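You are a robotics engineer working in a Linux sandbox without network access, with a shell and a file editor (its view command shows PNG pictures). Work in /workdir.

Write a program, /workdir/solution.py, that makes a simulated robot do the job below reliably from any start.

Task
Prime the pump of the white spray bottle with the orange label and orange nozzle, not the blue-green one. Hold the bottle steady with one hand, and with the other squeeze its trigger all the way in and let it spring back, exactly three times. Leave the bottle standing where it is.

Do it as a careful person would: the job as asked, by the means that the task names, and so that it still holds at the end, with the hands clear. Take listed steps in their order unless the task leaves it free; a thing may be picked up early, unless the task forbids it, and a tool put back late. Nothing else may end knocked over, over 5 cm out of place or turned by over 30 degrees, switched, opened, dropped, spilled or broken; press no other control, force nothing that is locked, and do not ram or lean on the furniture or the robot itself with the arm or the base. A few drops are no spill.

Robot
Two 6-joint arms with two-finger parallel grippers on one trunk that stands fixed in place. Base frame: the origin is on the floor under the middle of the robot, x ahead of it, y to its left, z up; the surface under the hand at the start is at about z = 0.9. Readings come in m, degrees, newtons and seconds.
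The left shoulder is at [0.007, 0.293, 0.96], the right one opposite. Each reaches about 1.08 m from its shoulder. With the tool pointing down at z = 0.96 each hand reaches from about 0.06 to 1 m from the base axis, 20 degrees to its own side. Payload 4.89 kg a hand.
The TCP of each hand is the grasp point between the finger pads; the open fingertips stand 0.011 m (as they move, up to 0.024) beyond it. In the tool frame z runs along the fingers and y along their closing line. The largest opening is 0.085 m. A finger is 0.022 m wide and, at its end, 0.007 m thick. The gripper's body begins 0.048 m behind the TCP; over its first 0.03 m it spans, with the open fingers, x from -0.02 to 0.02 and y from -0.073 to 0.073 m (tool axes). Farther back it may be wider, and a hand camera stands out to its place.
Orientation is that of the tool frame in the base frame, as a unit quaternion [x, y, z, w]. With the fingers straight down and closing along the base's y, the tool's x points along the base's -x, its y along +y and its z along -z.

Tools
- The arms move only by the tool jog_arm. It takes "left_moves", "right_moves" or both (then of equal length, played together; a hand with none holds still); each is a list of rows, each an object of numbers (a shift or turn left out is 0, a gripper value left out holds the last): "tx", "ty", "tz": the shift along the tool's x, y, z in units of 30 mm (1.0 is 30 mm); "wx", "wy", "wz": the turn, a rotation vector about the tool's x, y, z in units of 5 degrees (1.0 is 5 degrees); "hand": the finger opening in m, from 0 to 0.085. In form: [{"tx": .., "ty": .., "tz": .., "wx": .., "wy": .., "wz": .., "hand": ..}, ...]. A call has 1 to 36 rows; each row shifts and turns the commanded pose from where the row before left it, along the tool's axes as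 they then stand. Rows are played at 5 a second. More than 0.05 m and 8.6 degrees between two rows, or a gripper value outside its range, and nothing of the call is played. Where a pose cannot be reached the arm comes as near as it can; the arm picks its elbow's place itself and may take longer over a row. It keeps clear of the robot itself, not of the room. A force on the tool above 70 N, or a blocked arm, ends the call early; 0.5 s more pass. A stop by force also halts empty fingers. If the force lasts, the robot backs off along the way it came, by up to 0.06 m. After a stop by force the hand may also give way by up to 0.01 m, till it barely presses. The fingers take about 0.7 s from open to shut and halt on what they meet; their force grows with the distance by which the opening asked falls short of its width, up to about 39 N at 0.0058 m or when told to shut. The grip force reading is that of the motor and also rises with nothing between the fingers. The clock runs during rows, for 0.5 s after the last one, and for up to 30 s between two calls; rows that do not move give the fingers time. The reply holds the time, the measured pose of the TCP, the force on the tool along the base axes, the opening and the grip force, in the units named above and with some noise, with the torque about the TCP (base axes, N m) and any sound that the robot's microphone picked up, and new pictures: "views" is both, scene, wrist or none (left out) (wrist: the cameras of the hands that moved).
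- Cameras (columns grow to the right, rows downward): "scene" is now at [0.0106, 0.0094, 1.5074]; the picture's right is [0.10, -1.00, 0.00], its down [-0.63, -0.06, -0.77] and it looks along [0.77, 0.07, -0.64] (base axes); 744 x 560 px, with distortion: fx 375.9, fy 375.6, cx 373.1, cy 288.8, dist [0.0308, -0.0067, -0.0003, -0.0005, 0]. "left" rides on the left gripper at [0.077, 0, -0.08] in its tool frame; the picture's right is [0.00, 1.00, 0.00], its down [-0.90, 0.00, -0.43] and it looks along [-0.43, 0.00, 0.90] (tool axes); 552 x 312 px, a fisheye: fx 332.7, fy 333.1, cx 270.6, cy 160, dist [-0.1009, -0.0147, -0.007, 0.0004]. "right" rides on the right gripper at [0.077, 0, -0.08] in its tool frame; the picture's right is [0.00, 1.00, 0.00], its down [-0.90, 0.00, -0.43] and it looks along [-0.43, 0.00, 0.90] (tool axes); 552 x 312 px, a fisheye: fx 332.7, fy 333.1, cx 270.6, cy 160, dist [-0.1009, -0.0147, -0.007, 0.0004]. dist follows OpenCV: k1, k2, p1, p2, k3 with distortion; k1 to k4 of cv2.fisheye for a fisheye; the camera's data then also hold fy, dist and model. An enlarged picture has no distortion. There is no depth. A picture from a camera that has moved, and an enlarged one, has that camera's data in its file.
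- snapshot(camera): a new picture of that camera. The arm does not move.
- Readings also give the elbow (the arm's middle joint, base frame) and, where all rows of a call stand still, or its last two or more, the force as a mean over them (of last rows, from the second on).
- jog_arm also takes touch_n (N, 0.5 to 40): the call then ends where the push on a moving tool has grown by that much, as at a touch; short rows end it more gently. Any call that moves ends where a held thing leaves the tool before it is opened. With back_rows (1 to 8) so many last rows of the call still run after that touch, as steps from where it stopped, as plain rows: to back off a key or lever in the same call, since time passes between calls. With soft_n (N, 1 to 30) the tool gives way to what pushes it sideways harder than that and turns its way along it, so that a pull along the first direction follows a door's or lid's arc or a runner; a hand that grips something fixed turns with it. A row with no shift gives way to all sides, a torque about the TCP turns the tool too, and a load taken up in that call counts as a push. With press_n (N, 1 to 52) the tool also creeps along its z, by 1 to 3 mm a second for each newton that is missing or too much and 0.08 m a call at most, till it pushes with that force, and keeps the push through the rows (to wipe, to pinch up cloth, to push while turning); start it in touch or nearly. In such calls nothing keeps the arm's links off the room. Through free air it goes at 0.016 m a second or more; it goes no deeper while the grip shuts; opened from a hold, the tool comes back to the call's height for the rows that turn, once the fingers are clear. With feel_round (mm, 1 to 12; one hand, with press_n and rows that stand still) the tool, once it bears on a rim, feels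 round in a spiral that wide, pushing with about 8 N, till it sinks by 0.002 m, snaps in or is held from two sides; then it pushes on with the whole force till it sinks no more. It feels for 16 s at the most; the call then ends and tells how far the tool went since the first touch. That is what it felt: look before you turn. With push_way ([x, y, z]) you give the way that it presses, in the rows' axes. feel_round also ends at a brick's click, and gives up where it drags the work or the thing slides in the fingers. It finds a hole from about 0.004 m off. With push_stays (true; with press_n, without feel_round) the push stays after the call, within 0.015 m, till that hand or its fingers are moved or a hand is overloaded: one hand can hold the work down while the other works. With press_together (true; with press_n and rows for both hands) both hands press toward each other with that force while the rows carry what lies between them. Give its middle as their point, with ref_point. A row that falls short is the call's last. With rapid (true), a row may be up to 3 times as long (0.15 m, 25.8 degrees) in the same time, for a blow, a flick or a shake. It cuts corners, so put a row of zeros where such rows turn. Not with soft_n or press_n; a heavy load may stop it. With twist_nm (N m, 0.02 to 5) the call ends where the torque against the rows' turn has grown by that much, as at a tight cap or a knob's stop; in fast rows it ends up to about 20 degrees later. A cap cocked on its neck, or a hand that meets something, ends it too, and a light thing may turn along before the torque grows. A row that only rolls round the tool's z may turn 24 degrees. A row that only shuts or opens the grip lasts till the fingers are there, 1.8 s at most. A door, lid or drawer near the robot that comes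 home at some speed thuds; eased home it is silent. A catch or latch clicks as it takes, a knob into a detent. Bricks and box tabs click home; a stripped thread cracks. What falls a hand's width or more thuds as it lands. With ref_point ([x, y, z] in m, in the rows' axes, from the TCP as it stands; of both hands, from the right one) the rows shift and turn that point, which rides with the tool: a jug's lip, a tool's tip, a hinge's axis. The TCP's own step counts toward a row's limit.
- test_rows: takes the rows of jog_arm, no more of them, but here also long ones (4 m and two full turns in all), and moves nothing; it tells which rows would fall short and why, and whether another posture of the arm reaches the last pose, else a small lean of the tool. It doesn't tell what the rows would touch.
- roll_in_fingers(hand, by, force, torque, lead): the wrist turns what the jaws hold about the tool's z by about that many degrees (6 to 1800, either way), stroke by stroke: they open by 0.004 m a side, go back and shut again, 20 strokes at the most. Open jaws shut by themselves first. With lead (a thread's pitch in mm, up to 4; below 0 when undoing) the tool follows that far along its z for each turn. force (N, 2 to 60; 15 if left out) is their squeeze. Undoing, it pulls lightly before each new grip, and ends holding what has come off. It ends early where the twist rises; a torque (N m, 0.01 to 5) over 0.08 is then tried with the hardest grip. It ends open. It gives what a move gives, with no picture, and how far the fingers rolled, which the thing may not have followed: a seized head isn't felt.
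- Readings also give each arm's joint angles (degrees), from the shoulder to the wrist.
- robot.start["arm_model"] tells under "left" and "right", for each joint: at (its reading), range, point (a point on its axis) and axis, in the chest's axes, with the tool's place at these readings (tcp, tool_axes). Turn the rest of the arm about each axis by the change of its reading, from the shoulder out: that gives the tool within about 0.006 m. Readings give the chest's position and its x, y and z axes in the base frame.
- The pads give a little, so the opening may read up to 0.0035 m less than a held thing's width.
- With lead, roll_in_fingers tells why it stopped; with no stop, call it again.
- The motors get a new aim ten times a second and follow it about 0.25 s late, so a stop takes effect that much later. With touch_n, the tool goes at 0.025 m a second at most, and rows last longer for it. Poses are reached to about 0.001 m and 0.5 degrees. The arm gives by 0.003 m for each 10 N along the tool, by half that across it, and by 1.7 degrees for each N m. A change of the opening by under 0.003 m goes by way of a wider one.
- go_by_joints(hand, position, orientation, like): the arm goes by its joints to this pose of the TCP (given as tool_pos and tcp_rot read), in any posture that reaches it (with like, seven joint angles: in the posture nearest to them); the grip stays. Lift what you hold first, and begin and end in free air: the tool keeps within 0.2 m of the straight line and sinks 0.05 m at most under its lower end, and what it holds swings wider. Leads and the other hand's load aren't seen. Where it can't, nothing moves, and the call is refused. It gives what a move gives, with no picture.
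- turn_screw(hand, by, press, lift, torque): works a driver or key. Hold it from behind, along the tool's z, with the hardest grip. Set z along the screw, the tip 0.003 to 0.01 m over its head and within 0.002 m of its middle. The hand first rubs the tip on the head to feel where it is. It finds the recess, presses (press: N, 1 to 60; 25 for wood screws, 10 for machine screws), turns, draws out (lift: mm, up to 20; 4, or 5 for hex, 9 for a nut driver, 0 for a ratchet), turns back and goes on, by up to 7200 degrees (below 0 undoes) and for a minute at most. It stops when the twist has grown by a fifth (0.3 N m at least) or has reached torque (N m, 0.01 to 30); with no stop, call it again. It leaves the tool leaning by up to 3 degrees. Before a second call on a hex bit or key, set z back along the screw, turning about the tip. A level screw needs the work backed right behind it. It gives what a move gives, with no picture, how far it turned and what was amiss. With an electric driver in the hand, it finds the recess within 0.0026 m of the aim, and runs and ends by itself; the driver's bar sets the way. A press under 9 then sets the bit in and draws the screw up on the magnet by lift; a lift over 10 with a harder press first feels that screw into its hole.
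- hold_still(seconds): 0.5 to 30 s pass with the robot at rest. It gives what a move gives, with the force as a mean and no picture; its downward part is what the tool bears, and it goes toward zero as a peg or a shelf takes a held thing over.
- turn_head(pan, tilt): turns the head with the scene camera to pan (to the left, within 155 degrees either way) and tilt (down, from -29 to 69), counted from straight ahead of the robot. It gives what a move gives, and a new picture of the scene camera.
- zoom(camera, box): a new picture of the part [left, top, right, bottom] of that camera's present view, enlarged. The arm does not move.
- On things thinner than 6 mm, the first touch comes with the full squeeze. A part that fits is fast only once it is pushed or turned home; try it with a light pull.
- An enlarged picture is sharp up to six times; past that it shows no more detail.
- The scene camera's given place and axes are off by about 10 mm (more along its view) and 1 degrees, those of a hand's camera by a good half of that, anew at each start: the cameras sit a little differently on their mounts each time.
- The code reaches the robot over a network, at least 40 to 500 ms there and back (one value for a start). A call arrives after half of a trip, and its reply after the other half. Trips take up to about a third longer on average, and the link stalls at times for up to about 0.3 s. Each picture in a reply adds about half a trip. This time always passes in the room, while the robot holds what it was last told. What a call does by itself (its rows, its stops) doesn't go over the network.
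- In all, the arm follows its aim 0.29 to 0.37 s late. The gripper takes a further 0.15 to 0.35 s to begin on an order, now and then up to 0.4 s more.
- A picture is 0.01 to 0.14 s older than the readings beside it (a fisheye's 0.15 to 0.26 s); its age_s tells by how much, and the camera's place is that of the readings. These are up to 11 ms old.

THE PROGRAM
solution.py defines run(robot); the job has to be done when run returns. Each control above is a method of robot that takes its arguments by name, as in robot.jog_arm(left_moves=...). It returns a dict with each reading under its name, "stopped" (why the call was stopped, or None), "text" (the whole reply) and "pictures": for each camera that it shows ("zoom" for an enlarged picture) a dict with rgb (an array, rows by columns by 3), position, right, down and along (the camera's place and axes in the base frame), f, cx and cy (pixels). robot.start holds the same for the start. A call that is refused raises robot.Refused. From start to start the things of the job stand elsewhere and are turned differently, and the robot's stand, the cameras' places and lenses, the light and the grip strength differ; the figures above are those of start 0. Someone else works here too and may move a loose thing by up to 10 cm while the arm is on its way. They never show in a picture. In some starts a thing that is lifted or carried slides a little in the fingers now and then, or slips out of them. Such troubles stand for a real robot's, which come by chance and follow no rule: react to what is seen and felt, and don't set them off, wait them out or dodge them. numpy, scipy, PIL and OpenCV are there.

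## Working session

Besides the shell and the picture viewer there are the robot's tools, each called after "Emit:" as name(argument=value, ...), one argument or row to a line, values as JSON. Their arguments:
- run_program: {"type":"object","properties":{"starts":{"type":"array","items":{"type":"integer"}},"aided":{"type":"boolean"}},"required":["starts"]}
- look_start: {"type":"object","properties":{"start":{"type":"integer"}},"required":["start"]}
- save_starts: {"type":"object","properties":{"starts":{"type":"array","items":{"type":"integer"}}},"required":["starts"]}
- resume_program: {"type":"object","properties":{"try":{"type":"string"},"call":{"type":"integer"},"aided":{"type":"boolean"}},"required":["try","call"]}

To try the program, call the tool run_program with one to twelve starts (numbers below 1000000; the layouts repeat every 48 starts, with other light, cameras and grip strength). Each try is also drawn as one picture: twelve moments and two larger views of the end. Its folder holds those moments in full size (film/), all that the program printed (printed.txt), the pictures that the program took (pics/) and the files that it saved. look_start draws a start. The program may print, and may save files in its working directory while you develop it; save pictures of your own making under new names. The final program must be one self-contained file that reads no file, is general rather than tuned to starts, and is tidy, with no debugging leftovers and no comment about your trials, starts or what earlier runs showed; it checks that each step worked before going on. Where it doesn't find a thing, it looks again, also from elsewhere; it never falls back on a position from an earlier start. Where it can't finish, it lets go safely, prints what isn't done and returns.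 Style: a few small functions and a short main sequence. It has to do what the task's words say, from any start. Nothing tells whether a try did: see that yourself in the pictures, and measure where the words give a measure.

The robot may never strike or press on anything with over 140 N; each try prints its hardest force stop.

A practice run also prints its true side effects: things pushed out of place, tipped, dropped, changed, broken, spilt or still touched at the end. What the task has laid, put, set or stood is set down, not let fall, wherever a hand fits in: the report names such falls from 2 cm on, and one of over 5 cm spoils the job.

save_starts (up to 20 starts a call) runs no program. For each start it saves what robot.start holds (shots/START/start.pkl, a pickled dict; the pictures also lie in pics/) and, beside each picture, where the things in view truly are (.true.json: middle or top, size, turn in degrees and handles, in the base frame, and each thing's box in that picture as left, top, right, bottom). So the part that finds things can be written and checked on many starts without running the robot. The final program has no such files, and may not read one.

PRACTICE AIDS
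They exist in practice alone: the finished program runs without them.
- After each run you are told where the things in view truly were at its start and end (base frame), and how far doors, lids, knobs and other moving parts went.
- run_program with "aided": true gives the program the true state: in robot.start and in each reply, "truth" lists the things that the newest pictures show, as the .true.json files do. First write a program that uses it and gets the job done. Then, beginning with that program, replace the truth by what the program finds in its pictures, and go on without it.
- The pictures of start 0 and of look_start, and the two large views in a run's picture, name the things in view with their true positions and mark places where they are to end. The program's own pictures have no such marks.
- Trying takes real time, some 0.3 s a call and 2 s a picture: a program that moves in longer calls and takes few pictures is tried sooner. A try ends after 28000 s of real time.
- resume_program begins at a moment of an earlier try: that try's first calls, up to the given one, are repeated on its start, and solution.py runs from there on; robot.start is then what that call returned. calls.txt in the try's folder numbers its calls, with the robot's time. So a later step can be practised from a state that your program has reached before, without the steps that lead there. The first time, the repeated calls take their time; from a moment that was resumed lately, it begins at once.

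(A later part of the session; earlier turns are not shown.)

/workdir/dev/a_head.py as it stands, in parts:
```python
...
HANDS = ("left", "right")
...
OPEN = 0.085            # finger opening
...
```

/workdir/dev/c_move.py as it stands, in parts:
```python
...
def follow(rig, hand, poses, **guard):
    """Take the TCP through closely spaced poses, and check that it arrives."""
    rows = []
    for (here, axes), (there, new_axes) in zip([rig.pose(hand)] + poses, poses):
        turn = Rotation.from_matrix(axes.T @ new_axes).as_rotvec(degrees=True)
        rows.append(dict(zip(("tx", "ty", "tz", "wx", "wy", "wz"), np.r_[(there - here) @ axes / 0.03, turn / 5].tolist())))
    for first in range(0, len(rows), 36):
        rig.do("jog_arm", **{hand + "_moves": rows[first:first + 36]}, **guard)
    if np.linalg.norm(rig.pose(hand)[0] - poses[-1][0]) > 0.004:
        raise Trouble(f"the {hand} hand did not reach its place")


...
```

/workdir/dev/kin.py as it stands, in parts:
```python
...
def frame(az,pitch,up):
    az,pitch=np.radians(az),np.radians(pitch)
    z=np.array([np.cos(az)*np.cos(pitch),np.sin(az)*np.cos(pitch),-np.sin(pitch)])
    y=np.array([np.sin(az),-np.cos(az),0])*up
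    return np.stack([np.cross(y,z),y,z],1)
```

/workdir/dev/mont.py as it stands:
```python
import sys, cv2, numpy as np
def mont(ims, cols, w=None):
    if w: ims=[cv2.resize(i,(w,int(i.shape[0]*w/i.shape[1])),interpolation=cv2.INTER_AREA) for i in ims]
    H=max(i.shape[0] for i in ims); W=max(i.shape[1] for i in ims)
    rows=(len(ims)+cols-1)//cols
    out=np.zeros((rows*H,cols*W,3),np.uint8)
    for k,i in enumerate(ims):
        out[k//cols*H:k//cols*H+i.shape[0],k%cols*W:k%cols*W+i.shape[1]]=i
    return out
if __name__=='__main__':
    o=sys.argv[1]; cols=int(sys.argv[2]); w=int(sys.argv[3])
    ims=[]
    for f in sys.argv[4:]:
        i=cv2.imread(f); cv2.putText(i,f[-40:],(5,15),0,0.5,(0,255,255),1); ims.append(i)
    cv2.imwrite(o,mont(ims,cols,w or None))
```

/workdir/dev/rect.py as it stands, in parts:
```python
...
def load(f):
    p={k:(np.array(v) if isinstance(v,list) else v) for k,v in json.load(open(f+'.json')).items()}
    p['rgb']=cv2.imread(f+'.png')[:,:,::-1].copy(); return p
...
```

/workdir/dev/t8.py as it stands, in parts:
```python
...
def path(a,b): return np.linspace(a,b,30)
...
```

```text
truly, parts that move: degreasing spray trigger turns from 0 (shut) to 20 (open) degrees: -0 at the start, -0 to 20 on the way, -0 at the end; print button slides from 0 (shut) to 2 (open) mm: -0 at the start, -0 to -0 on the way, -0 at the end; printer lid turns from 0 (shut) to 105 (open) degrees: -0 at the start, -0 to -0 on the way, -0 at the end; right workbench drawer slides from 0 (shut) to 415 (open) mm: 0 at the start, 0 to 0 on the way, 0 at the end
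t=0.0 [0.729, -0.061, 1.035] yaw 104.0 tilt 0 trig -0.0 []
park t=20.1 [0.729, -0.061, 1.035] yaw 104.0 tilt 0 trig -0.0 []
Grasp(hand='left', job='hold', bearing=np.float64(0.20943951023931956), pitch=np.float64(0.0), camera_up=True) Grasp(hand='right', job='squeeze', bearing=np.float64(1.5707963267948966), pitch=np.float64(0.3490658503988659), camera_up=False)
lookout t=49.4 [0.729, -0.061, 1.035] yaw 104.0 tilt 0 trig -0.0 | hold gap 0.0854 grip 0.0 F [-0.2 -0.1 -0.3] | squeeze gap 0.0853 grip 0.1 F [ 0.3 -0.3  0.7] []
hold10 t=52.0 [0.729, -0.061, 1.035] yaw 104.0 tilt 0 trig -0.0 | hold gap 0.0854 grip 0.0 F [-0.6 -0.7  0.2] | squeeze gap 0.0853 grip 0.0 F [0.7 0.  0.6] []
hold0 t=56.9 [0.729, -0.061, 1.035] yaw 104.0 tilt 0 trig -0.0 | hold gap 0.0854 grip 0.1 F [ 0.4  1.  -1.2] | squeeze gap 0.0853 grip 0.1 F [-0.2 -0.1 -0.6] []
held t=60.5 [0.729, -0.061, 1.035] yaw 105.0 tilt 0 trig -0.0 | hold gap 0.0446 grip 36.1 F [-1.1 -1.  -0.2] | squeeze gap 0.0853 grip 0.0 F [-0.4  0.5  0.1] []
sq8 t=62.8 [0.729, -0.061, 1.035] yaw 105.0 tilt 0 trig -0.0 | hold gap 0.0446 grip 36.2 F [ 0.3  0.8 -0.9] | squeeze gap 0.0853 grip 0.0 F [ 0.4  0.1 -0. ] []
sq0 t=66.9 [0.729, -0.061, 1.035] yaw 105.0 tilt 0 trig -0.0 | hold gap 0.0446 grip 35.7 F [0.4 0.8 0.3] | squeeze gap 0.0853 grip 0.0 F [0.2 0.  0.3] []
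squeezed t=71.3 [0.73, -0.061, 1.035] yaw 106.0 tilt 0 trig 20.0 | hold gap 0.0436 grip 34.0 F [ 1.  -3.4  0.9] | squeeze gap 0.0526 grip 35.6 F [ 0.8  0.7 -2.4] []
released t=74.7 [0.729, -0.061, 1.035] yaw 106.0 tilt 0 trig -0.0 | hold gap 0.0436 grip 33.7 F [ 1.8 -0.7 -0.7] | squeeze gap 0.0854 grip 0.1 F [ 0.1 -0.5  1.5] []
squeezed t=78.5 [0.73, -0.061, 1.035] yaw 106.0 tilt 0 trig 20.0 | hold gap 0.0436 grip 34.1 F [ 2.7 -2.9 -1.8] | squeeze gap 0.0529 grip 35.2 F [-0.4 -1.6 -2.9] ['heard: click']
released t=82.3 [0.729, -0.061, 1.035] yaw 106.0 tilt 0 trig -0.0 | hold gap 0.0436 grip 33.7 F [ 2.9 -2.1 -0.9] | squeeze gap 0.0854 grip 0.0 F [-0.5  0.6  0.4] []
squeezed t=86.4 [0.73, -0.061, 1.035] yaw 106.0 tilt 0 trig 20.0 | hold gap 0.0436 grip 33.0 F [ 3.5 -3.4 -0.2] | squeeze gap 0.0527 grip 35.3 F [ 1.4 -0.5 -4.3] ['heard: click']
released t=89.6 [0.729, -0.061, 1.035] yaw 107.0 tilt 0 trig -0.0 | hold gap 0.0436 grip 32.7 F [ 3.4 -0.5 -1.8] | squeeze gap 0.0852 grip 0.1 F [ 1.   0.  -0.6] []
end t=104.2 [0.729, -0.061, 1.035] yaw 107.0 tilt 0 trig -0.0 | hold gap 0.085 grip 0.1 F [-0.2  0.7 -0.7] | squeeze gap 0.0852 grip 0.1 F [ 0.3  0.  -0.3] []

start 7: the program ran to its end; ended at 111 s after 42 calls; force stops 0; side effects: none; picture: runs/010_start7/film.png
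truly, at the start (base frame, m): degreasing spray middle [0.981, -0.134, 1.035], turned 7.0 degrees; degreasing spray trigger middle [0.944, -0.139, 1.125], turned to -0.0 degrees (shut 0.0, open 20.0); print button middle [0.853, 0.09, 0.976], slid to -0.0 (shut 0.0, open 0.002); jar lid middle [0.805, -0.16, 0.979], turned -90.0 degrees; ink pad middle [0.835, 0.3, 0.908], turned -90.0 degrees; cardboard box middle [0.805, -0.335, 0.944], turned -95.0 degrees; label printer middle [0.885, 0.12, 0.937], turned -90.0 degrees; sample jar middle [0.805, -0.16, 0.941], turned -90.0 degrees; cable tie middle [0.745, -0.503, 0.902], turned -90.0 degrees; printer lid middle [0.933, 0.12, 0.98], turned to -0.0 degrees (shut 0.0, open 105.0); cable tie middle [0.766, -0.503, 0.902], turned -87.0 degrees; cable tie middle [0.787, -0.503, 0.902], turned -84.0 degrees; label roll middle [0.935, 0.12, 0.937], turned 180.0 degrees
truly, at the end (base frame, m): degreasing spray middle [0.98, -0.136, 1.035], turned 9.0 degrees; degreasing spray trigger middle [0.944, -0.142, 1.125], turned to -0.0 degrees (shut 0.0, open 20.0); print button middle [0.853, 0.09, 0.976], slid to -0.0 (shut 0.0, open 0.002); jar lid middle [0.805, -0.16, 0.979], turned -90.0 degrees; printer lid middle [0.933, 0.12, 0.98], turned to -0.0 degrees (shut 0.0, open 105.0); cardboard box middle [0.805, -0.335, 0.944], turned -95.0 degrees; sample jar middle [0.805, -0.16, 0.941], turned -90.0 degrees; label printer middle [0.885, 0.12, 0.937], turned -90.0 degrees; label roll middle [0.965, -0.01, 0.929], turned -180.0 degrees; cable tie middle [0.787, -0.503, 0.902], turned -84.0 degrees; cable tie middle [0.766, -0.503, 0.902], turned -87.0 degrees; cable tie middle [0.745, -0.503, 0.902], turned -90.0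 degrees; ink pad middle [0.835, 0.3, 0.908], turned -90.0 degrees; right workbench drawer middle [0.853, -0.179, 0.778], slid to 0.0 (shut 0.0, open 0.415); top left fixings cabinet drawer middle [1.21, -0.231, 1.132], slid to 0.0 (shut 0.0, open 0.125); top middle fixings cabinet drawer middle [1.21, -0.36, 1.132], slid to 0.0 (shut 0.0, open 0.125)
truly, parts that move: degreasing spray trigger turns from 0 (shut) to 20 (open) degrees: -0 at the start, -0 to 20 on the way, -0 at the end; print button slides from 0 (shut) to 2 (open) mm: -0 at the start, -0 to -0 on the way, -0 at the end; printer lid turns from 0 (shut) to 105 (open) degrees: -0 at the start, -0 to -0 on the way, -0 at the end; top left fixings cabinet drawer slides from 0 (shut) to 125 (open) mm: 0 at the start, 0 to 0 on the way, 0 at the end; right workbench drawer slides from 0 (shut) to 415 (open) mm: 0 at the start, 0 to 0 on the way, 0 at the end; top middle fixings cabinet drawer slides from 0 (shut) to 125 (open) mm: 0 at the start, 0 to 0 on the way, 0 at the end; middle left fixings cabinet drawer slides from 0 (shut) to 125 (open) mm: 0 at the start, 0 to 0 on the way, 0 at the end; middle middle fixings cabinet drawer slides from 0 (shut) to 125 (open) mm: 0 at the start, 0 to 0 on the way, 0 at the end
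start t=0.0 [0.981, -0.134, 1.035] yaw 7.0 tilt 0 trig -0.0 []
park t=22.8 [0.981, -0.134, 1.035] yaw 7.0 tilt 0 trig -0.0 []
Grasp(hand='right', job='hold', bearing=np.float64(3.6302848441482056), pitch=np.float64(0.0), camera_up=True) Grasp(hand='left', job='squeeze', bearing=np.float64(2.199114857512855), pitch=np.float64(0.3490658503988659), camera_up=False)
lookout t=52.2 [0.981, -0.134, 1.035] yaw 7.0 tilt 0 trig -0.0 | hold gap 0.0852 grip 0.1 F [0.  0.  0.4] | squeeze gap 0.0853 grip 0.1 F [-0.3  0.6 -1. ] []
hold10 t=55.3 [0.981, -0.134, 1.035] yaw 7.0 tilt 0 trig -0.0 | hold gap 0.0852 grip 0.0 F [-0.4 -0.3 -0.2] | squeeze gap 0.0853 grip 0.1 F [ 0.7  0.1 -0.3] []
hold0 t=60.8 [0.981, -0.134, 1.035] yaw 7.0 tilt 0 trig -0.0 | hold gap 0.0852 grip 0.0 F [ 0.1  0.1 -0.2] | squeeze gap 0.0853 grip 0.1 F [ 0.5  0.3 -0.2] []
held t=64.9 [0.981, -0.134, 1.035] yaw 7.0 tilt 0 trig -0.0 | hold gap 0.05 grip 22.0 F [0.  0.7 0.1] | squeeze gap 0.0853 grip 0.1 F [0.8 0.3 0.6] []
sq8 t=67.5 [0.981, -0.134, 1.035] yaw 7.0 tilt 0 trig -0.0 | hold gap 0.05 grip 22.2 F [-0.3 -1.2  0.1] | squeeze gap 0.0853 grip 0.0 F [ 0.4 -0.3  0.1] []
sq0 t=71.8 [0.981, -0.134, 1.035] yaw 7.0 tilt 0 trig -0.0 | hold gap 0.05 grip 21.8 F [ 0.4 -0.1 -0.1] | squeeze gap 0.0853 grip 0.1 F [-0.5  0.7  0.2] []
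squeezed t=76.2 [0.982, -0.134, 1.035] yaw 7.0 tilt 1 trig 20.0 | hold gap 0.0496 grip 21.3 F [ 1.4 -0.2  4.6] | squeeze gap 0.0487 grip 22.5 F [ 0.2 -1.3 -0. ] []
released t=80.0 [0.981, -0.135, 1.035] yaw 8.0 tilt 0 trig -0.0 | hold gap 0.0496 grip 20.4 F [ 1.9  0.3 -1.9] | squeeze gap 0.0851 grip 0.1 F [ 0.5 -0.   1. ] []
squeezed t=84.8 [0.982, -0.134, 1.035] yaw 8.0 tilt 1 trig 20.0 | hold gap 0.0496 grip 20.3 F [4.1 0.  1.5] | squeeze gap 0.0484 grip 22.2 F [-0.3 -0.9 -0.7] ['heard: click']
released t=88.7 [0.981, -0.135, 1.035] yaw 9.0 tilt 1 trig -0.0 | hold gap 0.0492 grip 19.6 F [ 2.8  1.1 -1.6] | squeeze gap 0.0854 grip 0.0 F [0.1 0.3 0. ] []
squeezed t=92.6 [0.981, -0.134, 1.035] yaw 8.0 tilt 1 trig 20.0 | hold gap 0.0492 grip 20.1 F [4.2 0.4 1. ] | squeeze gap 0.0481 grip 20.8 F [ 0.4  1.5 -0.9] ['heard: click']
released t=95.8 [0.981, -0.135, 1.035] yaw 9.0 tilt 1 trig -0.0 | hold gap 0.0492 grip 19.6 F [ 3.6  1.4 -1.9] | squeeze gap 0.0851 grip 0.2 F [-0.8  0.1 -0.1] []
end t=110.9 [0.98, -0.136, 1.035] yaw 9.0 tilt 0 trig -0.0 | hold gap 0.0851 grip 0.1 F [-0.4  0.4 -1.1] | squeeze gap 0.0851 grip 0.1 F [ 0.6 -0.2 -0.9] []

start 8: the program ran to its end; ended at 104 s after 42 calls; force stops 0; side effects: none; picture: runs/010_start8/film.png
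truly, at the start (base frame, m): degreasing spray middle [0.701, 0.033, 1.035], turned 27.0 degrees; degreasing spray trigger middle [0.668, 0.016, 1.125], turned to -0.0 degrees (shut 0.0, open 20.0); jar lid middle [0.755, -0.11, 0.979], turned -90.0 degrees; sample jar middle [0.755, -0.11, 0.941], turned -90.0 degrees; cardboard box middle [0.755, -0.285, 0.944], turned -95.0 degrees; cable tie middle [0.695, -0.453, 0.902], turned -90.0 degrees; cable tie middle [0.716, -0.453, 0.902], turned -87.0 degrees; cable tie middle [0.737, -0.453, 0.902], turned -84.0 degrees; ink pad middle [0.785, 0.35, 0.908], turned -90.0 degrees
truly, at the end (base frame, m): degreasing spray middle [0.7, 0.032, 1.035], turned 28.0 degrees; degreasing spray trigger middle [0.668, 0.015, 1.125], turned to -0.0 degrees (shut 0.0, open 20.0); jar lid middle [0.755, -0.11, 0.979], turned -90.0 degrees; sample jar middle [0.755, -0.11, 0.941], turned -90.0 degrees; print button middle [0.851, 0.14, 0.976], slid to -0.0 (shut 0.0, open 0.002); ink pad middle [0.785, 0.35, 0.908], turned -90.0 degrees; label printer middle [0.883, 0.17, 0.937], turned -90.0 degrees; printer lid middle [0.931, 0.17, 0.98], turned to -0.0 degrees (shut 0.0, open 105.0); cardboard box middle [0.755, -0.285, 0.944], turned -95.0 degrees; label roll middle [0.933, 0.17, 0.937], turned 180.0 degrees; lot card middle [0.735, 0.53, 0.9], turned -88.0 degrees
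truly, parts that move: degreasing spray trigger turns from 0 (shut) to 20 (open) degrees: -0 at the start, -0 to 20 on the way, -0 at the end; print button slides from 0 (shut) to 2 (open) mm: -0 at the start, -0 to -0 on the way, -0 at the end; printer lid turns from 0 (shut) to 105 (open) degrees: -0 at the start, -0 to -0 on the way, -0 at the end; right workbench drawer slides from 0 (shut) to 415 (open) mm: 0 at the start, 0 to 0 on the way, 0 at the end
start t=0.0 [0.701, 0.033, 1.035] yaw 27.0 tilt 0 trig -0.0 []
park t=21.8 [0.701, 0.033, 1.035] yaw 27.0 tilt 0 trig -0.0 []
Grasp(hand='right', job='hold', bearing=np.float64(3.2114058236695664), pitch=np.float64(0.0), camera_up=True) Grasp(hand='left', job='squeeze', bearing=np.float64(1.6231562043547265), pitch=np.float64(0.3490658503988659), camera_up=False)
lookout t=46.7 [0.701, 0.033, 1.035] yaw 27.0 tilt 0 trig -0.0 | hold gap 0.0853 grip 0.1 F [ 0.2 -0.  -0.2] | squeeze gap 0.0853 grip 0.0 F [-0.4  0.1  0.3] []
hold10 t=49.5 [0.701, 0.033, 1.035] yaw 27.0 tilt 0 trig -0.0 | hold gap 0.0853 grip 0.0 F [-1.  -0.2 -0.7] | squeeze gap 0.0853 grip 0.1 F [-0.1  0.1  0.8] []
hold0 t=54.6 [0.701, 0.033, 1.035] yaw 27.0 tilt 0 trig -0.0 | hold gap 0.0853 grip 0.0 F [-1.  -0.1 -0.4] | squeeze gap 0.0853 grip 0.1 F [ 0.4 -0.   0.4] []
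held t=58.6 [0.701, 0.033, 1.035] yaw 27.0 tilt 0 trig -0.0 | hold gap 0.0425 grip 29.1 F [-0.1  1.9 -1.1] | squeeze gap 0.0853 grip 0.1 F [-0.  -0.3 -0.5] []
sq8 t=61.0 [0.701, 0.033, 1.035] yaw 27.0 tilt 0 trig -0.0 | hold gap 0.0425 grip 28.8 F [ 0.2  1.2 -1. ] | squeeze gap 0.0853 grip 0.0 F [-0.   0.1 -0.8] []
sq0 t=65.2 [0.701, 0.033, 1.035] yaw 27.0 tilt 0 trig -0.0 | hold gap 0.0425 grip 29.1 F [-0.1  1.3 -0.6] | squeeze gap 0.0853 grip 0.0 F [-0.  -0.7  0. ] []
squeezed t=69.6 [0.701, 0.032, 1.035] yaw 27.0 tilt 0 trig 20.0 | hold gap 0.0425 grip 28.9 F [ 0.5  3.1 -0.7] | squeeze gap 0.0508 grip 27.4 F [ 0.6  1.7 -2.8] []
released t=73.2 [0.7, 0.033, 1.035] yaw 28.0 tilt 0 trig -0.0 | hold gap 0.0425 grip 28.4 F [-0.2  0.8 -0.8] | squeeze gap 0.085 grip 0.1 F [ 0.6  0.  -0.5] []
squeezed t=77.3 [0.701, 0.032, 1.035] yaw 28.0 tilt 0 trig 20.0 | hold gap 0.042 grip 28.7 F [ 1.5  5.4 -2.7] | squeeze gap 0.0508 grip 29.5 F [ 1.1  3.6 -4.3] ['heard: click']
released t=80.9 [0.7, 0.033, 1.035] yaw 28.0 tilt 0 trig -0.0 | hold gap 0.042 grip 28.9 F [ 1.2  0.8 -1.3] | squeeze gap 0.0849 grip 0.1 F [-0.7 -0.2 -0.3] []
squeezed t=85.0 [0.701, 0.032, 1.035] yaw 28.0 tilt 0 trig 20.0 | hold gap 0.042 grip 28.4 F [0.9 4.6 0.3] | squeeze gap 0.0498 grip 26.3 F [ 2.   0.5 -4.1] ['heard: click']
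released t=88.9 [0.7, 0.033, 1.035] yaw 28.0 tilt 0 trig -0.0 | hold gap 0.042 grip 28.5 F [ 1.6  1.1 -1.3] | squeeze gap 0.0854 grip 0.0 F [-0.2 -0.   0. ] []
end t=103.8 [0.7, 0.032, 1.035] yaw 28.0 tilt 0 trig -0.0 | hold gap 0.085 grip 0.0 F [ 0.3 -1.   1.3] | squeeze gap 0.0854 grip 0.1 F [0.5 0.4 0.3] []

start 12: the program ran to its end; ended at 120 s after 44 calls; force stops 0; side effects: none; picture: runs/010_start12/film.png
truly, at the start (base frame, m): degreasing spray middle [0.606, -0.097, 1.035], turned -98.0 degrees; degreasing spray trigger middle [0.611, -0.06, 1.125], turned to -0.0 degrees (shut 0.0, open 20.0); cardboard box middle [0.705, -0.335, 0.944], turned -95.0 degrees; cable tie middle [0.645, -0.503, 0.902], turned -90.0 degrees; jar lid middle [0.705, -0.16, 0.979], turned -90.0 degrees; cable tie middle [0.666, -0.503, 0.902], turned -87.0 degrees; cable tie middle [0.687, -0.503, 0.902], turned -84.0 degrees; sample jar middle [0.705, -0.16, 0.941], turned -90.0 degrees; print button middle [0.812, 0.09, 0.976], slid to -0.0 (shut 0.0, open 0.002); ink pad middle [0.735, 0.3, 0.908], turned -90.0 degrees; label printer middle [0.844, 0.12, 0.937], turned -90.0 degrees
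truly, at the end (base frame, m): degreasing spray middle [0.609, -0.096, 1.035], turned -102.0 degrees; degreasing spray trigger middle [0.616, -0.06, 1.125], turned to -0.0 degrees (shut 0.0, open 20.0); jar lid middle [0.705, -0.16, 0.979], turned -90.0 degrees; sample jar middle [0.705, -0.16, 0.941], turned -90.0 degrees; cardboard box middle [0.705, -0.335, 0.944], turned -95.0 degrees; cable tie middle [0.645, -0.503, 0.902], turned -90.0 degrees; cable tie middle [0.666, -0.503, 0.902], turned -87.0 degrees; print button middle [0.812, 0.09, 0.976], slid to -0.0 (shut 0.0, open 0.002); cable tie middle [0.687, -0.503, 0.902], turned -84.0 degrees
truly, parts that move: degreasing spray trigger turns from 0 (shut) to 20 (open) degrees: -0 at the start, -0 to 20 on the way, -0 at the end; print button slides from 0 (shut) to 2 (open) mm: -0 at the start, -0 to -0 on the way, -0 at the end; right workbench drawer slides from 0 (shut) to 415 (open) mm: 0 at the start, 0 to 0 on the way, 0 at the end; printer lid turns from 0 (shut) to 105 (open) degrees: -0 at the start, -0 to -0 on the way, -0 at the end
start t=0.0 [0.606, -0.097, 1.035] yaw -98.0 tilt 0 trig -0.0 []
park t=26.6 [0.606, -0.097, 1.035] yaw -98.0 tilt 0 trig -0.0 []
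Grasp(hand='right', job='hold', bearing=np.float64(5.515240436302081), pitch=np.float64(0.0), camera_up=True) Grasp(hand='left', job='squeeze', bearing=np.float64(4.34586983746588), pitch=np.float64(0.17453292519943295), camera_up=True)
lookout t=57.5 [0.606, -0.097, 1.035] yaw -98.0 tilt 0 trig -0.0 | hold gap 0.0852 grip 0.1 F [ 0.4  0.7 -0.4] | squeeze gap 0.0852 grip 0.0 F [ 0.  -0.  -0.4] []
hold10 t=61.2 [0.606, -0.097, 1.035] yaw -98.0 tilt 0 trig -0.0 | hold gap 0.0852 grip 0.1 F [-0.4 -0.2 -1. ] | squeeze gap 0.0852 grip 0.1 F [-0.2 -0.2  0.4] []
hold0 t=67.2 [0.606, -0.097, 1.035] yaw -98.0 tilt 0 trig -0.0 | hold gap 0.0852 grip 0.0 F [-0.5  0.  -0.8] | squeeze gap 0.0852 grip 0.1 F [0.4 0.2 0. ] []
held t=71.3 [0.606, -0.097, 1.035] yaw -98.0 tilt 0 trig -0.0 | hold gap 0.0567 grip 23.3 F [ 0.  -0.2 -1. ] | squeeze gap 0.0852 grip 0.0 F [0.6 0.2 0.4] []
sq8 t=74.3 [0.606, -0.097, 1.035] yaw -98.0 tilt 0 trig -0.0 | hold gap 0.0567 grip 23.7 F [ 0.2 -0.6 -0.7] | squeeze gap 0.0852 grip 0.1 F [-0.7  0.4 -0.5] []
sq0 t=79.1 [0.606, -0.097, 1.035] yaw -98.0 tilt 0 trig -0.0 | hold gap 0.0567 grip 23.0 F [-0.4 -1.  -0.1] | squeeze gap 0.0852 grip 0.0 F [ 0.4 -0.1  0.3] []
squeezed t=84.1 [0.607, -0.097, 1.035] yaw -99.0 tilt 1 trig 20.0 | hold gap 0.0559 grip 22.1 F [2.  4.6 1.2] | squeeze gap 0.0501 grip 23.1 F [-0.2 -1.4 -3.3] []
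released t=87.6 [0.607, -0.096, 1.035] yaw -100.0 tilt 0 trig -0.0 | hold gap 0.0555 grip 20.8 F [2.6 0.2 2.4] | squeeze gap 0.0851 grip 0.1 F [-0.4  0.2 -0.4] []
squeezed t=92.3 [0.608, -0.097, 1.035] yaw -101.0 tilt 1 trig 20.0 | hold gap 0.0551 grip 19.4 F [ 4.   4.4 -1.3] | squeeze gap 0.0503 grip 23.4 F [-0.4 -0.9 -3.4] ['heard: click']
released t=95.7 [0.608, -0.096, 1.035] yaw -101.0 tilt 0 trig -0.0 | hold gap 0.055 grip 18.9 F [3.4 0.8 2.7] | squeeze gap 0.0852 grip 0.0 F [ 0.6 -0.4  0.2] []
squeezed t=99.9 [0.608, -0.097, 1.035] yaw -101.0 tilt 1 trig 20.0 | hold gap 0.055 grip 23.3 F [ 6.1  3.6 -1. ] | squeeze gap 0.0503 grip 23.3 F [-0.4 -1.7 -3.3] ['heard: click']
released t=103.2 [0.608, -0.096, 1.035] yaw -102.0 tilt 0 trig -0.0 | hold gap 0.055 grip 23.0 F [4.6 1.1 2. ] | squeeze gap 0.085 grip 0.0 F [-0.1  0.6  0.4] []
end t=119.5 [0.609, -0.096, 1.035] yaw -102.0 tilt 0 trig -0.0 | hold gap 0.0853 grip 0.0 F [-0.   0.2 -0.3] | squeeze gap 0.085 grip 0.1 F [ 0.3 -0.7 -0.4] []

start 13: the program ran to its end; ended at 97 s after 38 calls; force stops 0; side effects: degreaser is still touched; picture: runs/010_start13/film.png
truly, at the start (base frame, m): degreasing spray middle [0.71, 0.101, 1.035], turned -91.0 degrees; degreasing spray trigger middle [0.711, 0.138, 1.125], turned to -0.0 degrees (shut 0.0, open 20.0); jar lid middle [0.805, -0.21, 0.979], turned -90.0 degrees; sample jar middle [0.805, -0.21, 0.941], turned -90.0 degrees; lot card middle [0.785, 0.43, 0.9], turned -88.0 degrees; ink pad middle [0.835, 0.25, 0.908], turned -90.0 degrees; steel base plate middle [0.775, 0.575, 0.91], turned -180.0 degrees; print button middle [0.911, 0.04, 0.976], slid to -0.0 (shut 0.0, open 0.002); cardboard box middle [0.805, -0.385, 0.944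], turned -95.0 degrees; rubber stamp middle [0.945, 0.4, 0.939], turned -90.0 degrees
truly, at the end (base frame, m): degreasing spray middle [0.711, 0.102, 1.035], turned -102.0 degrees; degreasing spray trigger middle [0.719, 0.138, 1.125], turned to -0.0 degrees (shut 0.0, open 20.0); print button middle [0.911, 0.04, 0.976], slid to -0.0 (shut 0.0, open 0.002); ink pad middle [0.835, 0.25, 0.908], turned -90.0 degrees; label printer middle [0.943, 0.07, 0.937], turned -90.0 degrees; printer lid middle [0.991, 0.07, 0.98], turned to -0.0 degrees (shut 0.0, open 105.0); label roll middle [0.993, 0.07, 0.937], turned 180.0 degrees; jar lid middle [0.805, -0.21, 0.979], turned -90.0 degrees; sample jar middle [0.805, -0.21, 0.941], turned -90.0 degrees; label roll middle [1.023, -0.06, 0.929], turned -180.0 degrees; lot card middle [0.785, 0.43, 0.9], turned -88.0 degrees; rubber stamp middle [0.945, 0.4, 0.939], turned -90.0 degrees; safety goggles middle [1.145, 0.23, 0.937], turned -90.0 degrees
truly, parts that move: degreasing spray trigger turns from 0 (shut) to 20 (open) degrees: -0 at the start, -0 to 20 on the way, -0 at the end; print button slides from 0 (shut) to 2 (open) mm: -0 at the start, -0 to -0 on the way, -0 at the end; printer lid turns from 0 (shut) to 105 (open) degrees: -0 at the start, -0 to -0 on the way, -0 at the end; right workbench drawer slides from 0 (shut) to 415 (open) mm: 0 at the start, 0 to 0 on the way, 0 at the end
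start t=0.0 [0.71, 0.101, 1.035] yaw -91.0 tilt 0 trig -0.0 []
park t=24.1 [0.71, 0.101, 1.035] yaw -91.0 tilt 0 trig -0.0 []
Grasp(hand='right', job='hold', bearing=np.float64(5.934119456780721), pitch=np.float64(0.0), camera_up=True) Grasp(hand='left', job='squeeze', bearing=np.float64(4.60766922526503), pitch=np.float64(0.3490658503988659), camera_up=False)
lookout t=55.9 [0.71, 0.101, 1.035] yaw -91.0 tilt 0 trig -0.0 | hold gap 0.0851 grip 0.0 F [0.6 0.4 0.5] | squeeze gap 0.0856 grip 0.0 F [0.1 0.4 0.2] []
hold10 t=58.4 [0.71, 0.101, 1.035] yaw -91.0 tilt 0 trig -0.0 | hold gap 0.0851 grip 0.1 F [ 0.1  0.9 -0.3] | squeeze gap 0.0856 grip 0.0 F [ 0.4 -0.3 -0. ] []
hold0 t=63.2 [0.71, 0.101, 1.035] yaw -91.0 tilt 0 trig -0.0 | hold gap 0.0851 grip 0.1 F [ 0.  -0.   0.1] | squeeze gap 0.0856 grip 0.0 F [-0.4  1.  -0.4] []
held t=66.8 [0.71, 0.102, 1.035] yaw -92.0 tilt 0 trig -0.0 | hold gap 0.0472 grip 35.6 F [ 0.4 -0.  -1. ] | squeeze gap 0.0856 grip 0.1 F [ 0.2 -0.5  0.7] []
sq8 t=68.9 [0.71, 0.102, 1.035] yaw -93.0 tilt 0 trig -0.0 | hold gap 0.047 grip 35.1 F [ 1.1 -1.1 -0.1] | squeeze gap 0.0856 grip 0.0 F [ 0.3 -0.   0. ] []
sq0 t=72.8 [0.71, 0.102, 1.035] yaw -93.0 tilt 0 trig -0.0 | hold gap 0.047 grip 34.1 F [ 1.  -1.4 -0.1] | squeeze gap 0.0856 grip 0.1 F [-1.   0.5  0.6] []
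squeezed t=76.8 [0.711, 0.102, 1.035] yaw -100.0 tilt 0 trig 20.0 | hold gap 0.0437 grip 34.9 F [2.1 0.5 2. ] | squeeze gap 0.051 grip 32.7 F [ 0.4 -4.6 -0.7] []
released t=80.0 [0.711, 0.102, 1.035] yaw -100.0 tilt 0 trig -0.0 | hold gap 0.0437 grip 35.0 F [5.6 0.9 1.5] | squeeze gap 0.0851 grip 0.1 F [ 0.2 -0.3  0.1] []
squeezed t=84.1 [0.712, 0.102, 1.035] yaw -101.0 tilt 0 trig 20.0 | hold gap 0.0434 grip 33.4 F [3.7 3.8 3.2] | squeeze gap 0.0499 grip 36.9 F [ 1.3 -2.9 -4. ] ['heard: click']
released t=88.0 [0.711, 0.102, 1.035] yaw -101.0 tilt 0 trig -0.0 | hold gap 0.0434 grip 33.2 F [4.9 2.1 2.7] | squeeze gap 0.0854 grip 0.1 F [ 0.5 -0.6 -0.4] []
squeezed t=91.8 [0.712, 0.101, 1.035] yaw -102.0 tilt 0 trig 20.0 | hold gap 0.0434 grip 32.3 F [3.4 4.2 1.2] | squeeze gap 0.049 grip 36.8 F [ 1.6 -1.1 -4.7] ['heard: click']
released t=95.2 [0.711, 0.102, 1.035] yaw -102.0 tilt 0 trig -0.0 | hold gap 0.0434 grip 32.2 F [4.7 2.3 0.3] | squeeze gap 0.0852 grip 0.1 F [-1.2  0.7  0.2] []
TROUBLE the left hand did not reach its place

start 19: the program ran to its end; ended at 102 s after 43 calls; force stops 0; side effects: none; picture: runs/010_start19/film.png
truly, at the start (base frame, m): degreasing spray middle [0.662, 0.114, 1.035], turned 101.0 degrees; degreasing spray trigger middle [0.669, 0.078, 1.125], turned to -0.0 degrees (shut 0.0, open 20.0); jar lid middle [0.755, -0.16, 0.979], turned -90.0 degrees; sample jar middle [0.755, -0.16, 0.941], turned -90.0 degrees; ink pad middle [0.785, 0.3, 0.908], turned -90.0 degrees; lot card middle [0.735, 0.48, 0.9], turned -88.0 degrees
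truly, at the end (base frame, m): degreasing spray middle [0.666, 0.113, 1.035], turned 111.0 degrees; degreasing spray trigger middle [0.679, 0.079, 1.125], turned to -0.0 degrees (shut 0.0, open 20.0); jar lid middle [0.755, -0.16, 0.979], turned -90.0 degrees; ink pad middle [0.785, 0.3, 0.908], turned -90.0 degrees; print button middle [0.803, 0.09, 0.976], slid to -0.0 (shut 0.0, open 0.002); sample jar middle [0.755, -0.16, 0.941], turned -90.0 degrees; label printer middle [0.835, 0.12, 0.937], turned -90.0 degrees; lot card middle [0.735, 0.48, 0.9], turned -88.0 degrees; printer lid middle [0.883, 0.12, 0.98], turned to -0.0 degrees (shut 0.0, open 105.0)
truly, parts that move: degreasing spray trigger turns from 0 (shut) to 20 (open) degrees: -0 at the start, -0 to 20 on the way, -0 at the end; print button slides from 0 (shut) to 2 (open) mm: -0 at the start, -0 to -0 on the way, -0 at the end; printer lid turns from 0 (shut) to 105 (open) degrees: -0 at the start, -0 to -0 on the way, -0 at the end; right workbench drawer slides from 0 (shut) to 415 (open) mm: 0 at the start, 0 to 0 on the way, 0 at the end
start t=0.0 [0.662, 0.114, 1.035] yaw 101.0 tilt 0 trig -0.0 []
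park t=19.6 [0.662, 0.114, 1.035] yaw 101.0 tilt 0 trig -0.0 []
Grasp(hand='left', job='hold', bearing=np.float64(0.6283185307179586), pitch=np.float64(0.0), camera_up=True) Grasp(hand='right', job='squeeze', bearing=np.float64(1.7802358370342162), pitch=np.float64(0.17453292519943295), camera_up=True)
lookout t=47.6 [0.662, 0.114, 1.035] yaw 101.0 tilt 0 trig -0.0 | hold gap 0.0853 grip 0.0 F [ 0.4 -0.2 -0.1] | squeeze gap 0.0854 grip 0.0 F [-0.5  0.2 -0.3] []
hold10 t=50.1 [0.662, 0.114, 1.035] yaw 101.0 tilt 0 trig -0.0 | hold gap 0.0853 grip 0.0 F [-0.2 -0.9 -0.5] | squeeze gap 0.0854 grip 0.1 F [-0.   0.9 -1.2] []
hold0 t=55.0 [0.662, 0.114, 1.035] yaw 101.0 tilt 0 trig -0.0 | hold gap 0.0853 grip 0.0 F [0.2 0.1 0.6] | squeeze gap 0.0854 grip 0.1 F [0.1 0.3 0.3] []
held t=58.8 [0.664, 0.113, 1.035] yaw 107.0 tilt 0 trig -0.0 | hold gap 0.0494 grip 42.0 F [ 2.9 -0.4 -0.4] | squeeze gap 0.0854 grip 0.1 F [-0.6 -0.4  1. ] []
sq8 t=61.0 [0.664, 0.113, 1.035] yaw 107.0 tilt 0 trig -0.0 | hold gap 0.0494 grip 41.8 F [ 3.8  0.7 -0.5] | squeeze gap 0.0854 grip 0.0 F [-0.6  1.   0.8] []
sq0 t=65.0 [0.664, 0.113, 1.035] yaw 107.0 tilt 0 trig -0.0 | hold gap 0.0494 grip 41.7 F [ 3.2 -0.1 -0.6] | squeeze gap 0.0854 grip 0.0 F [ 0.  -0.1 -1.5] []
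squeezed t=69.5 [0.665, 0.113, 1.035] yaw 109.0 tilt 0 trig 20.0 | hold gap 0.0486 grip 38.2 F [ 4.3 -1.9  1.5] | squeeze gap 0.0508 grip 41.6 F [-0.8 -3.  -1.5] []
released t=72.9 [0.665, 0.113, 1.035] yaw 109.0 tilt 0 trig -0.0 | hold gap 0.0482 grip 36.7 F [ 5.  -1.3  1.1] | squeeze gap 0.085 grip 0.0 F [-0.  -0.9 -0. ] []
squeezed t=76.9 [0.666, 0.113, 1.035] yaw 110.0 tilt 0 trig 20.0 | hold gap 0.048 grip 35.9 F [ 5.9 -2.9  1.4] | squeeze gap 0.0495 grip 39.5 F [-0.7 -0.2 -3.6] ['heard: click']
released t=79.6 [0.666, 0.113, 1.035] yaw 110.0 tilt 0 trig -0.0 | hold gap 0.048 grip 35.7 F [ 5.9 -2.   0.2] | squeeze gap 0.0849 grip 0.1 F [ 0.2  0.1 -0.3] []
squeezed t=84.3 [0.666, 0.113, 1.035] yaw 111.0 tilt 0 trig 20.0 | hold gap 0.048 grip 43.0 F [ 4.4 -2.7  1.2] | squeeze gap 0.0491 grip 41.6 F [-0.1 -1.  -2.1] ['heard: click']
released t=87.5 [0.666, 0.113, 1.035] yaw 111.0 tilt 0 trig -0.0 | hold gap 0.0471 grip 42.8 F [ 8.2 -1.6  3.1] | squeeze gap 0.0853 grip 0.0 F [-0.4 -0.6  0.9] []
end t=101.5 [0.666, 0.113, 1.035] yaw 111.0 tilt 0 trig -0.0 | hold gap 0.0852 grip 0.0 F [-0.9  0.2  1. ] | squeeze gap 0.0853 grip 0.1 F [ 0.5 -0.6  0.6] []
```

```bash
cd /workdir; cat > dev/e8.py <<'EOF'
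def run(robot):
    print(robot.start['text'][:1500])
EOF
python3 - <<'EOF'
import pickle,numpy as np,sys
sys.path.insert(0,'dev')
exec(open('dev/a_head.py').read()+open('dev/b_plan.py').read())
np.set_printoptions(precision=4,suppress=True)
for s,h in ((3,'right'),(13,'left'),(5,'right')):
    D=pickle.load(open(f'runs/010_start{s}/data.pkl','rb'))
    for d in D:
        if d['cam']==h and d['tag'] in('held','sq8','sq0','squeezed','released'): print(s,d['tag'],d['pose'][h][0],Rotation.from_matrix(d['pose'][h][1]).as_euler('ZYZ',degrees=True),d['bottle'])
print(D[0]['pic'].keys(),D[5]['pic'].keys())
EOF
tail -5 runs/010_start3/calls.txt; ls runs/010_start3
```

```text
3 held [ 0.6343 -0.2602  1.1609] [ 25.1887 109.8664  -0.0662] [ 0.8137 -0.1633  0.9     5.1487]
3 sq8 [ 0.7436 -0.2109  1.1047] [ 24.6977 110.0401  -0.1172] [ 0.8127 -0.1633  0.9     5.1487]
3 sq0 [ 0.8153 -0.1739  1.1064] [ 25.1875 110.1485  -0.1733] [ 0.8127 -0.1633  0.9     5.1487]
3 squeezed [ 0.8135 -0.1746  1.1067] [ 25.4928 110.0935   0.5414] [ 0.8147 -0.1633  0.9     5.1662]
3 released [ 0.8127 -0.1752  1.1068] [ 25.3113 109.8823   0.6331] [ 0.8127 -0.1633  0.9     5.1487]
13 held [0.5054 0.1343 1.1595] [ -6.6708 110.2571   0.4557] [0.7099 0.099  0.9    1.5359]
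13 sq8 [0.6268 0.1214 1.1067] [ -8.3896 109.9784  -0.4078] [0.7098 0.099  0.9    1.5184]
13 sq0 [0.7048 0.1119 1.1047] [ -7.6174 110.0859   0.2153] [0.7098 0.099  0.9    1.5184]
13 squeezed [0.7041 0.11   1.1041] [ -8.537  109.6945  -0.825 ] [0.7105 0.099  0.9    1.3963]
13 released [0.7042 0.1104 1.1043] [ -8.4753 109.7835  -0.903 ] [0.7105 0.099  0.9    1.3963]
5 held [ 0.534  -0.1185  1.1591] [ 14.0915 109.8749  -0.089 ] [ 0.7282 -0.0581  0.9     4.9742]
5 sq8 [ 0.6484 -0.0921  1.1047] [ 14.8377 110.3928  -0.1394] [ 0.7282 -0.0581  0.9     4.9742]
5 sq0 [ 0.7286 -0.0687  1.1071] [ 14.9424 109.7921   0.0493] [ 0.7282 -0.0581  0.9     4.9742]
5 squeezed [ 0.7274 -0.069   1.1072] [ 15.6825 109.6677   0.4932] [ 0.7292 -0.0581  0.9     4.9916]
5 released [ 0.7289 -0.0689  1.1068] [ 15.0453 109.938    0.1704] [ 0.7282 -0.0581  0.9     4.9916]
dict_keys(['position', 'right', 'down', 'along', 'f', 'cx', 'cy', 'fy', 'dist', 'model', 'age_s', 'rgb']) dict_keys(['position', 'right', 'down', 'along', 'f', 'cx', 'cy', 'age_s', 'rgb'])
33 78.5 s jog_arm
34 82.1 s jog_arm
35 85.8 s jog_arm
36 89.2 s jog_arm
37 90.9 s jog_arm
calls.txt
data.pkl
film
film.png
pics
printed.txt
solution.py
```

```bash
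cd /workdir; sed -i 's/poses\[-1\]\[0\]) > 0.004/poses[-1][0]) > 0.01/' dev/c_move.py; cat > dev/p_see.py <<'EOF'


# ---------------------------------------------------------------- seeing

def camera_axes(picture):
    return np.array([picture["right"], picture["down"], picture["along"]])


def project(picture, points):
    """The pixels at which a picture shows points of the base frame."""
    local = (points - picture["position"]) @ camera_axes(picture).T
    flat = local[..., :2] / np.maximum(local[..., 2:], 1e-3)
    radius = np.linalg.norm(flat, axis=-1, keepdims=True) + 1e-9
    if picture.get("model") == "fisheye":
        bent = np.arctan(radius) * np.polyval([*picture["dist"][::-1], 1], np.arctan(radius) ** 2)
    else:
        bent = radius * np.polyval([*picture.get("dist", [])[1::-1], 1], radius ** 2)
    pixels = flat * bent / radius * [picture["f"], picture.get("fy", picture["f"])] + [picture["cx"], picture["cy"]]
    return np.where(radius < 1.8, pixels, -99).astype(np.float32)


def sample(picture, image, points):
    """The image's values at a two-dimensional array of points; zero outside it."""
    return cv2.remap(image, project(picture, points), None, cv2.INTER_LINEAR)


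def camera_error(picture, place, tool):
    """How far a hand's camera sits from its given place, in the tool's frame, by the edges of the dark pads."""
    shade = np.log(cv2.GaussianBlur(picture["rgb"].mean(2, dtype=np.float32), (0, 0), 1) + 10)
    edges = [([x, z], [np.sign(x), 0]) for x in (-0.011, 0.011) for z in np.linspace(-0.012, 0.005, 5)]
    edges += [([x, 0.011], [0, 1]) for x in np.linspace(-0.006, 0.006, 5)]
    rim, outward = np.array([[[x, y, z], [a, 0, b]] for (x, z), (a, b) in edges for y in (-OPEN / 2, OPEN / 2)]).swapaxes(0, 1)
    error = np.zeros(3)
    for step in (0.0012, 0.0002):
        tries = error + step * np.array(list(product(range(-12, 13), repeat=3)))
        outside, inside = (sample(picture, shade, (rim + side * outward - tries[:, None]) @ tool.T + place)
                           for side in (0.0012, -0.0012))
        error = tries[np.tanh(2 * (outside - inside)).sum(1).argmax()]
    return error
EOF
cat > dev/v1.py <<'EOF'
import sys,time,pickle,glob; sys.path.insert(0,'dev')
exec(open('dev/a_head.py').read()+open('dev/p_see.py').read())
np.set_printoptions(precision=1,suppress=True,linewidth=170)
from mont import mont
ims=[]
for f in sorted(glob.glob('runs/010_*/data.pkl')):
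    D=pickle.load(open(f,'rb'))
    for h in HANDS:
        out=[]
        for d in D:
            if d['cam']==h and d['tag'] in ('start','park','lookout','hold10'):
                t=time.time(); e=camera_error(d['pic'],*d['pose'][h]); out.append(e*1000)
                if d['tag']=='start':
                    im=cv2.resize(d['pic']['rgb'][:,:,::-1],None,fx=2,fy=2,interpolation=cv2.INTER_CUBIC); p,R=d['pose'][h]
                    for y in (-OPEN/2,OPEN/2):
                        P=project(d['pic'],(np.array([[.011,y,-.026],[.011,y,.011],[-.011,y,.011],[-.011,y,-.026]])-e)@R.T+p)*2+.5
                        cv2.polylines(im,[(P*16).astype(np.int32)],False,(0,255,0),1,cv2.LINE_AA,4)
                    ims.append(np.hstack([im[380:,160:380],im[380:,700:920]]))
        print(f[9:16],h[0],*out,round(time.time()-t,2))
cv2.imwrite('dev/m1.png',mont(ims[:12],3))
EOF
python3 dev/v1.py
```

```text
start0/ l [-2.8  1.  -3. ] [-2.6  1.4 -2. ] [-12.   7.   9.] [-11.4   6.8   8.4] 0.23
start0/ r [-2.8  3.8 -5.2] [-3.   2.4 -2.4] [-2.2  3.6 -2. ] [-2.4  3.4 -7.2] 0.24
start1/ l [-8.6 -2.2  7.8] [-9.  -1.4  8.8] [-7.  -1.6  8.6] [-6.8 -1.4  9.6] 0.23
start1/ r [-2.2 -6.2  6. ] [-1.4 -6.6  6. ] [-1.6 -6.6  5. ] [-1.4 -6.4  5. ] 0.27
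start12 l [-9.2 -1.2  4.6] [-9.2 -1.4  4.2] [-9.  -2.4  4. ] [-9.  -2.4  4. ] 0.23
start12 r [-3.6  1.2  5.8] [-4.   0.6  6.4] [-2.4 -0.2  8. ] [-2.6 -0.2  8.2] 0.24
start13 l [-10.6   3.    7.8] [-10.4   3.4   7.8] [-10.8   3.6   8.6] [-10.8   3.2   8.2] 0.31
start13 r [ 2.  -1.4  0.8] [ 1.6 -2.4  1.6] [ 2.6 -1.8  1.2] [ 2.8 -1.6  0.6] 0.32
start19 l [-4.2 -2.  -6.6] [-4.  -2.2 -7.6] [-4.  -2.8 -6.8] [-4.2 -2.8 -9.2] 0.32
start19 r [-0.6  1.2 11. ] [-1.4  1.2 11.4] [-1.  -1.4 10.6] [-0.8 -1.2 10.8] 0.31
start2/ l [-1.  -1.4  9.6] [-1.2 -0.4 10.2] [ 0.6  0.  10.4] [ 0.6  0.  10.4] 0.31
start2/ r [2.6 0.4 3.6] [2.8 0.6 3.8] [3.2 0.8 2.8] [3.2 1.  2.8] 0.3
start3/ l [-4.6 -1.4  3.8] [-5.6 -1.4  4.2] [-4.4  0.2  4.6] [-4.6  0.4  4.4] 0.32
start3/ r [-2.6  3.4 15.4] [-2.   4.  15.6] [-2.4  3.6 15. ] [-2.2  3.6 15. ] 0.31
start5/ l [-5.4 -3.2 -6.2] [-5.2 -2.8 -6. ] [-4.8 -4.6 -6.6] [-4.4 -4.6 -6.2] 0.3
start5/ r [-4.6 -2.6  3. ] [-5.  -3.2  4. ] [-3.8 -2.8  4.2] [-3.8 -2.6  4.2] 0.31
start7/ l [-7.2  0.8 13.2] [-8.8  0.8 13. ] [-8.2  0.6 13.6] [-8.2  0.6 13.4] 0.31
start7/ r [ 1.  -0.2 -1.2] [ 1.6  0.  -1.4] [ 0.2  1.4 -2.8] [ 0.6  1.4 -3.2] 0.32
start8/ l [ 0.6 -0.4  1. ] [ 1.  -0.4  0.6] [0.6 0.2 1.6] [0.6 0.4 1.6] 0.3
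start8/ r [-2.8  2.4 12. ] [-3.   1.2 13. ] [-2.2  2.  12.8] [-2.4  1.8 13. ] 0.3
```

View /workdir/dev/m1.png

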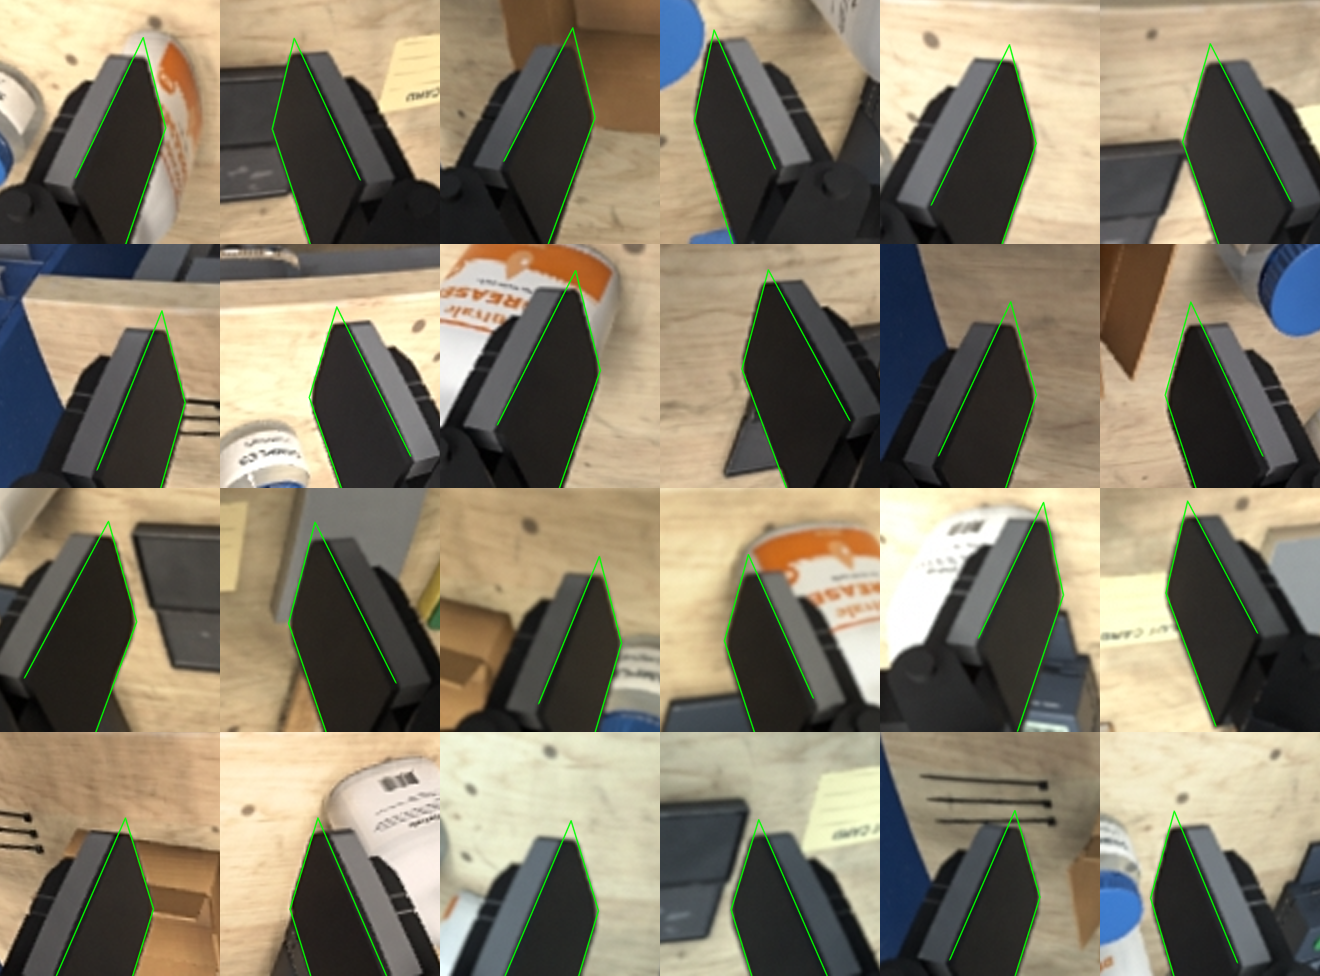

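```bash
cd /workdir; cat > dev/v2.py <<'EOF'
import sys,time,pickle,glob; sys.path.insert(0,'dev')
exec(open('dev/a_head.py').read()+open('dev/p_see.py').read())
np.set_printoptions(precision=2,suppress=True,linewidth=170)
for f in ['runs/010_start19/data.pkl','runs/010_start12/data.pkl']:
    D=pickle.load(open(f,'rb'))
    for d in D:
        h=d['cam']
        if h=='right':
            p,R=d['pose'][h]; print(d['tag'],1000*(d['pic']['position']-p)@R,Rotation.from_matrix(camera_axes(d['pic'])@R).as_euler('ZYX',degrees=True),d['gap'][h])
EOF
python3 dev/v2.py
```

```text
start [ 76.54  -1.   -80.45] [-90.05  25.47  -0.06] 0.0854
park [ 76.75  -0.9  -80.61] [-90.09  25.35  -0.13] 0.0854
lookout [ 77.28   1.22 -80.01] [-89.95  25.58   0.07] 0.0854
hold10 [ 77.15   0.95 -80.25] [-89.92  25.43   0.08] 0.0854
hold0 [ 77.15   0.95 -80.25] [-89.92  25.44   0.08] 0.0854
held [ 77.07   0.99 -80.14] [-89.93  25.43   0.07] 0.0854
sq8 [ 77.16   0.98 -80.38] [-89.93  25.41   0.09] 0.0854
sq0 [ 76.99   0.87 -80.27] [-89.88  25.44   0.1 ] 0.0854
squeezed [ 77.38   0.83 -80.11] [-89.9   25.43   0.13] 0.0508
released [ 77.53   1.13 -79.93] [-89.99  25.52   0.05] 0.085
end [ 77.41   0.81 -79.99] [-89.94  25.5    0.1 ] 0.0853
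start [ 77.24  -1.12 -80.55] [-89.94  25.36   0.1 ] 0.0852
park [ 77.76  -0.31 -81.01] [-90.06  25.41  -0.02] 0.0852
lookout [ 77.41   0.49 -80.88] [-90.03  25.5   -0.05] 0.0852
hold10 [ 77.52   0.57 -80.89] [-90.05  25.53  -0.03] 0.0852
```

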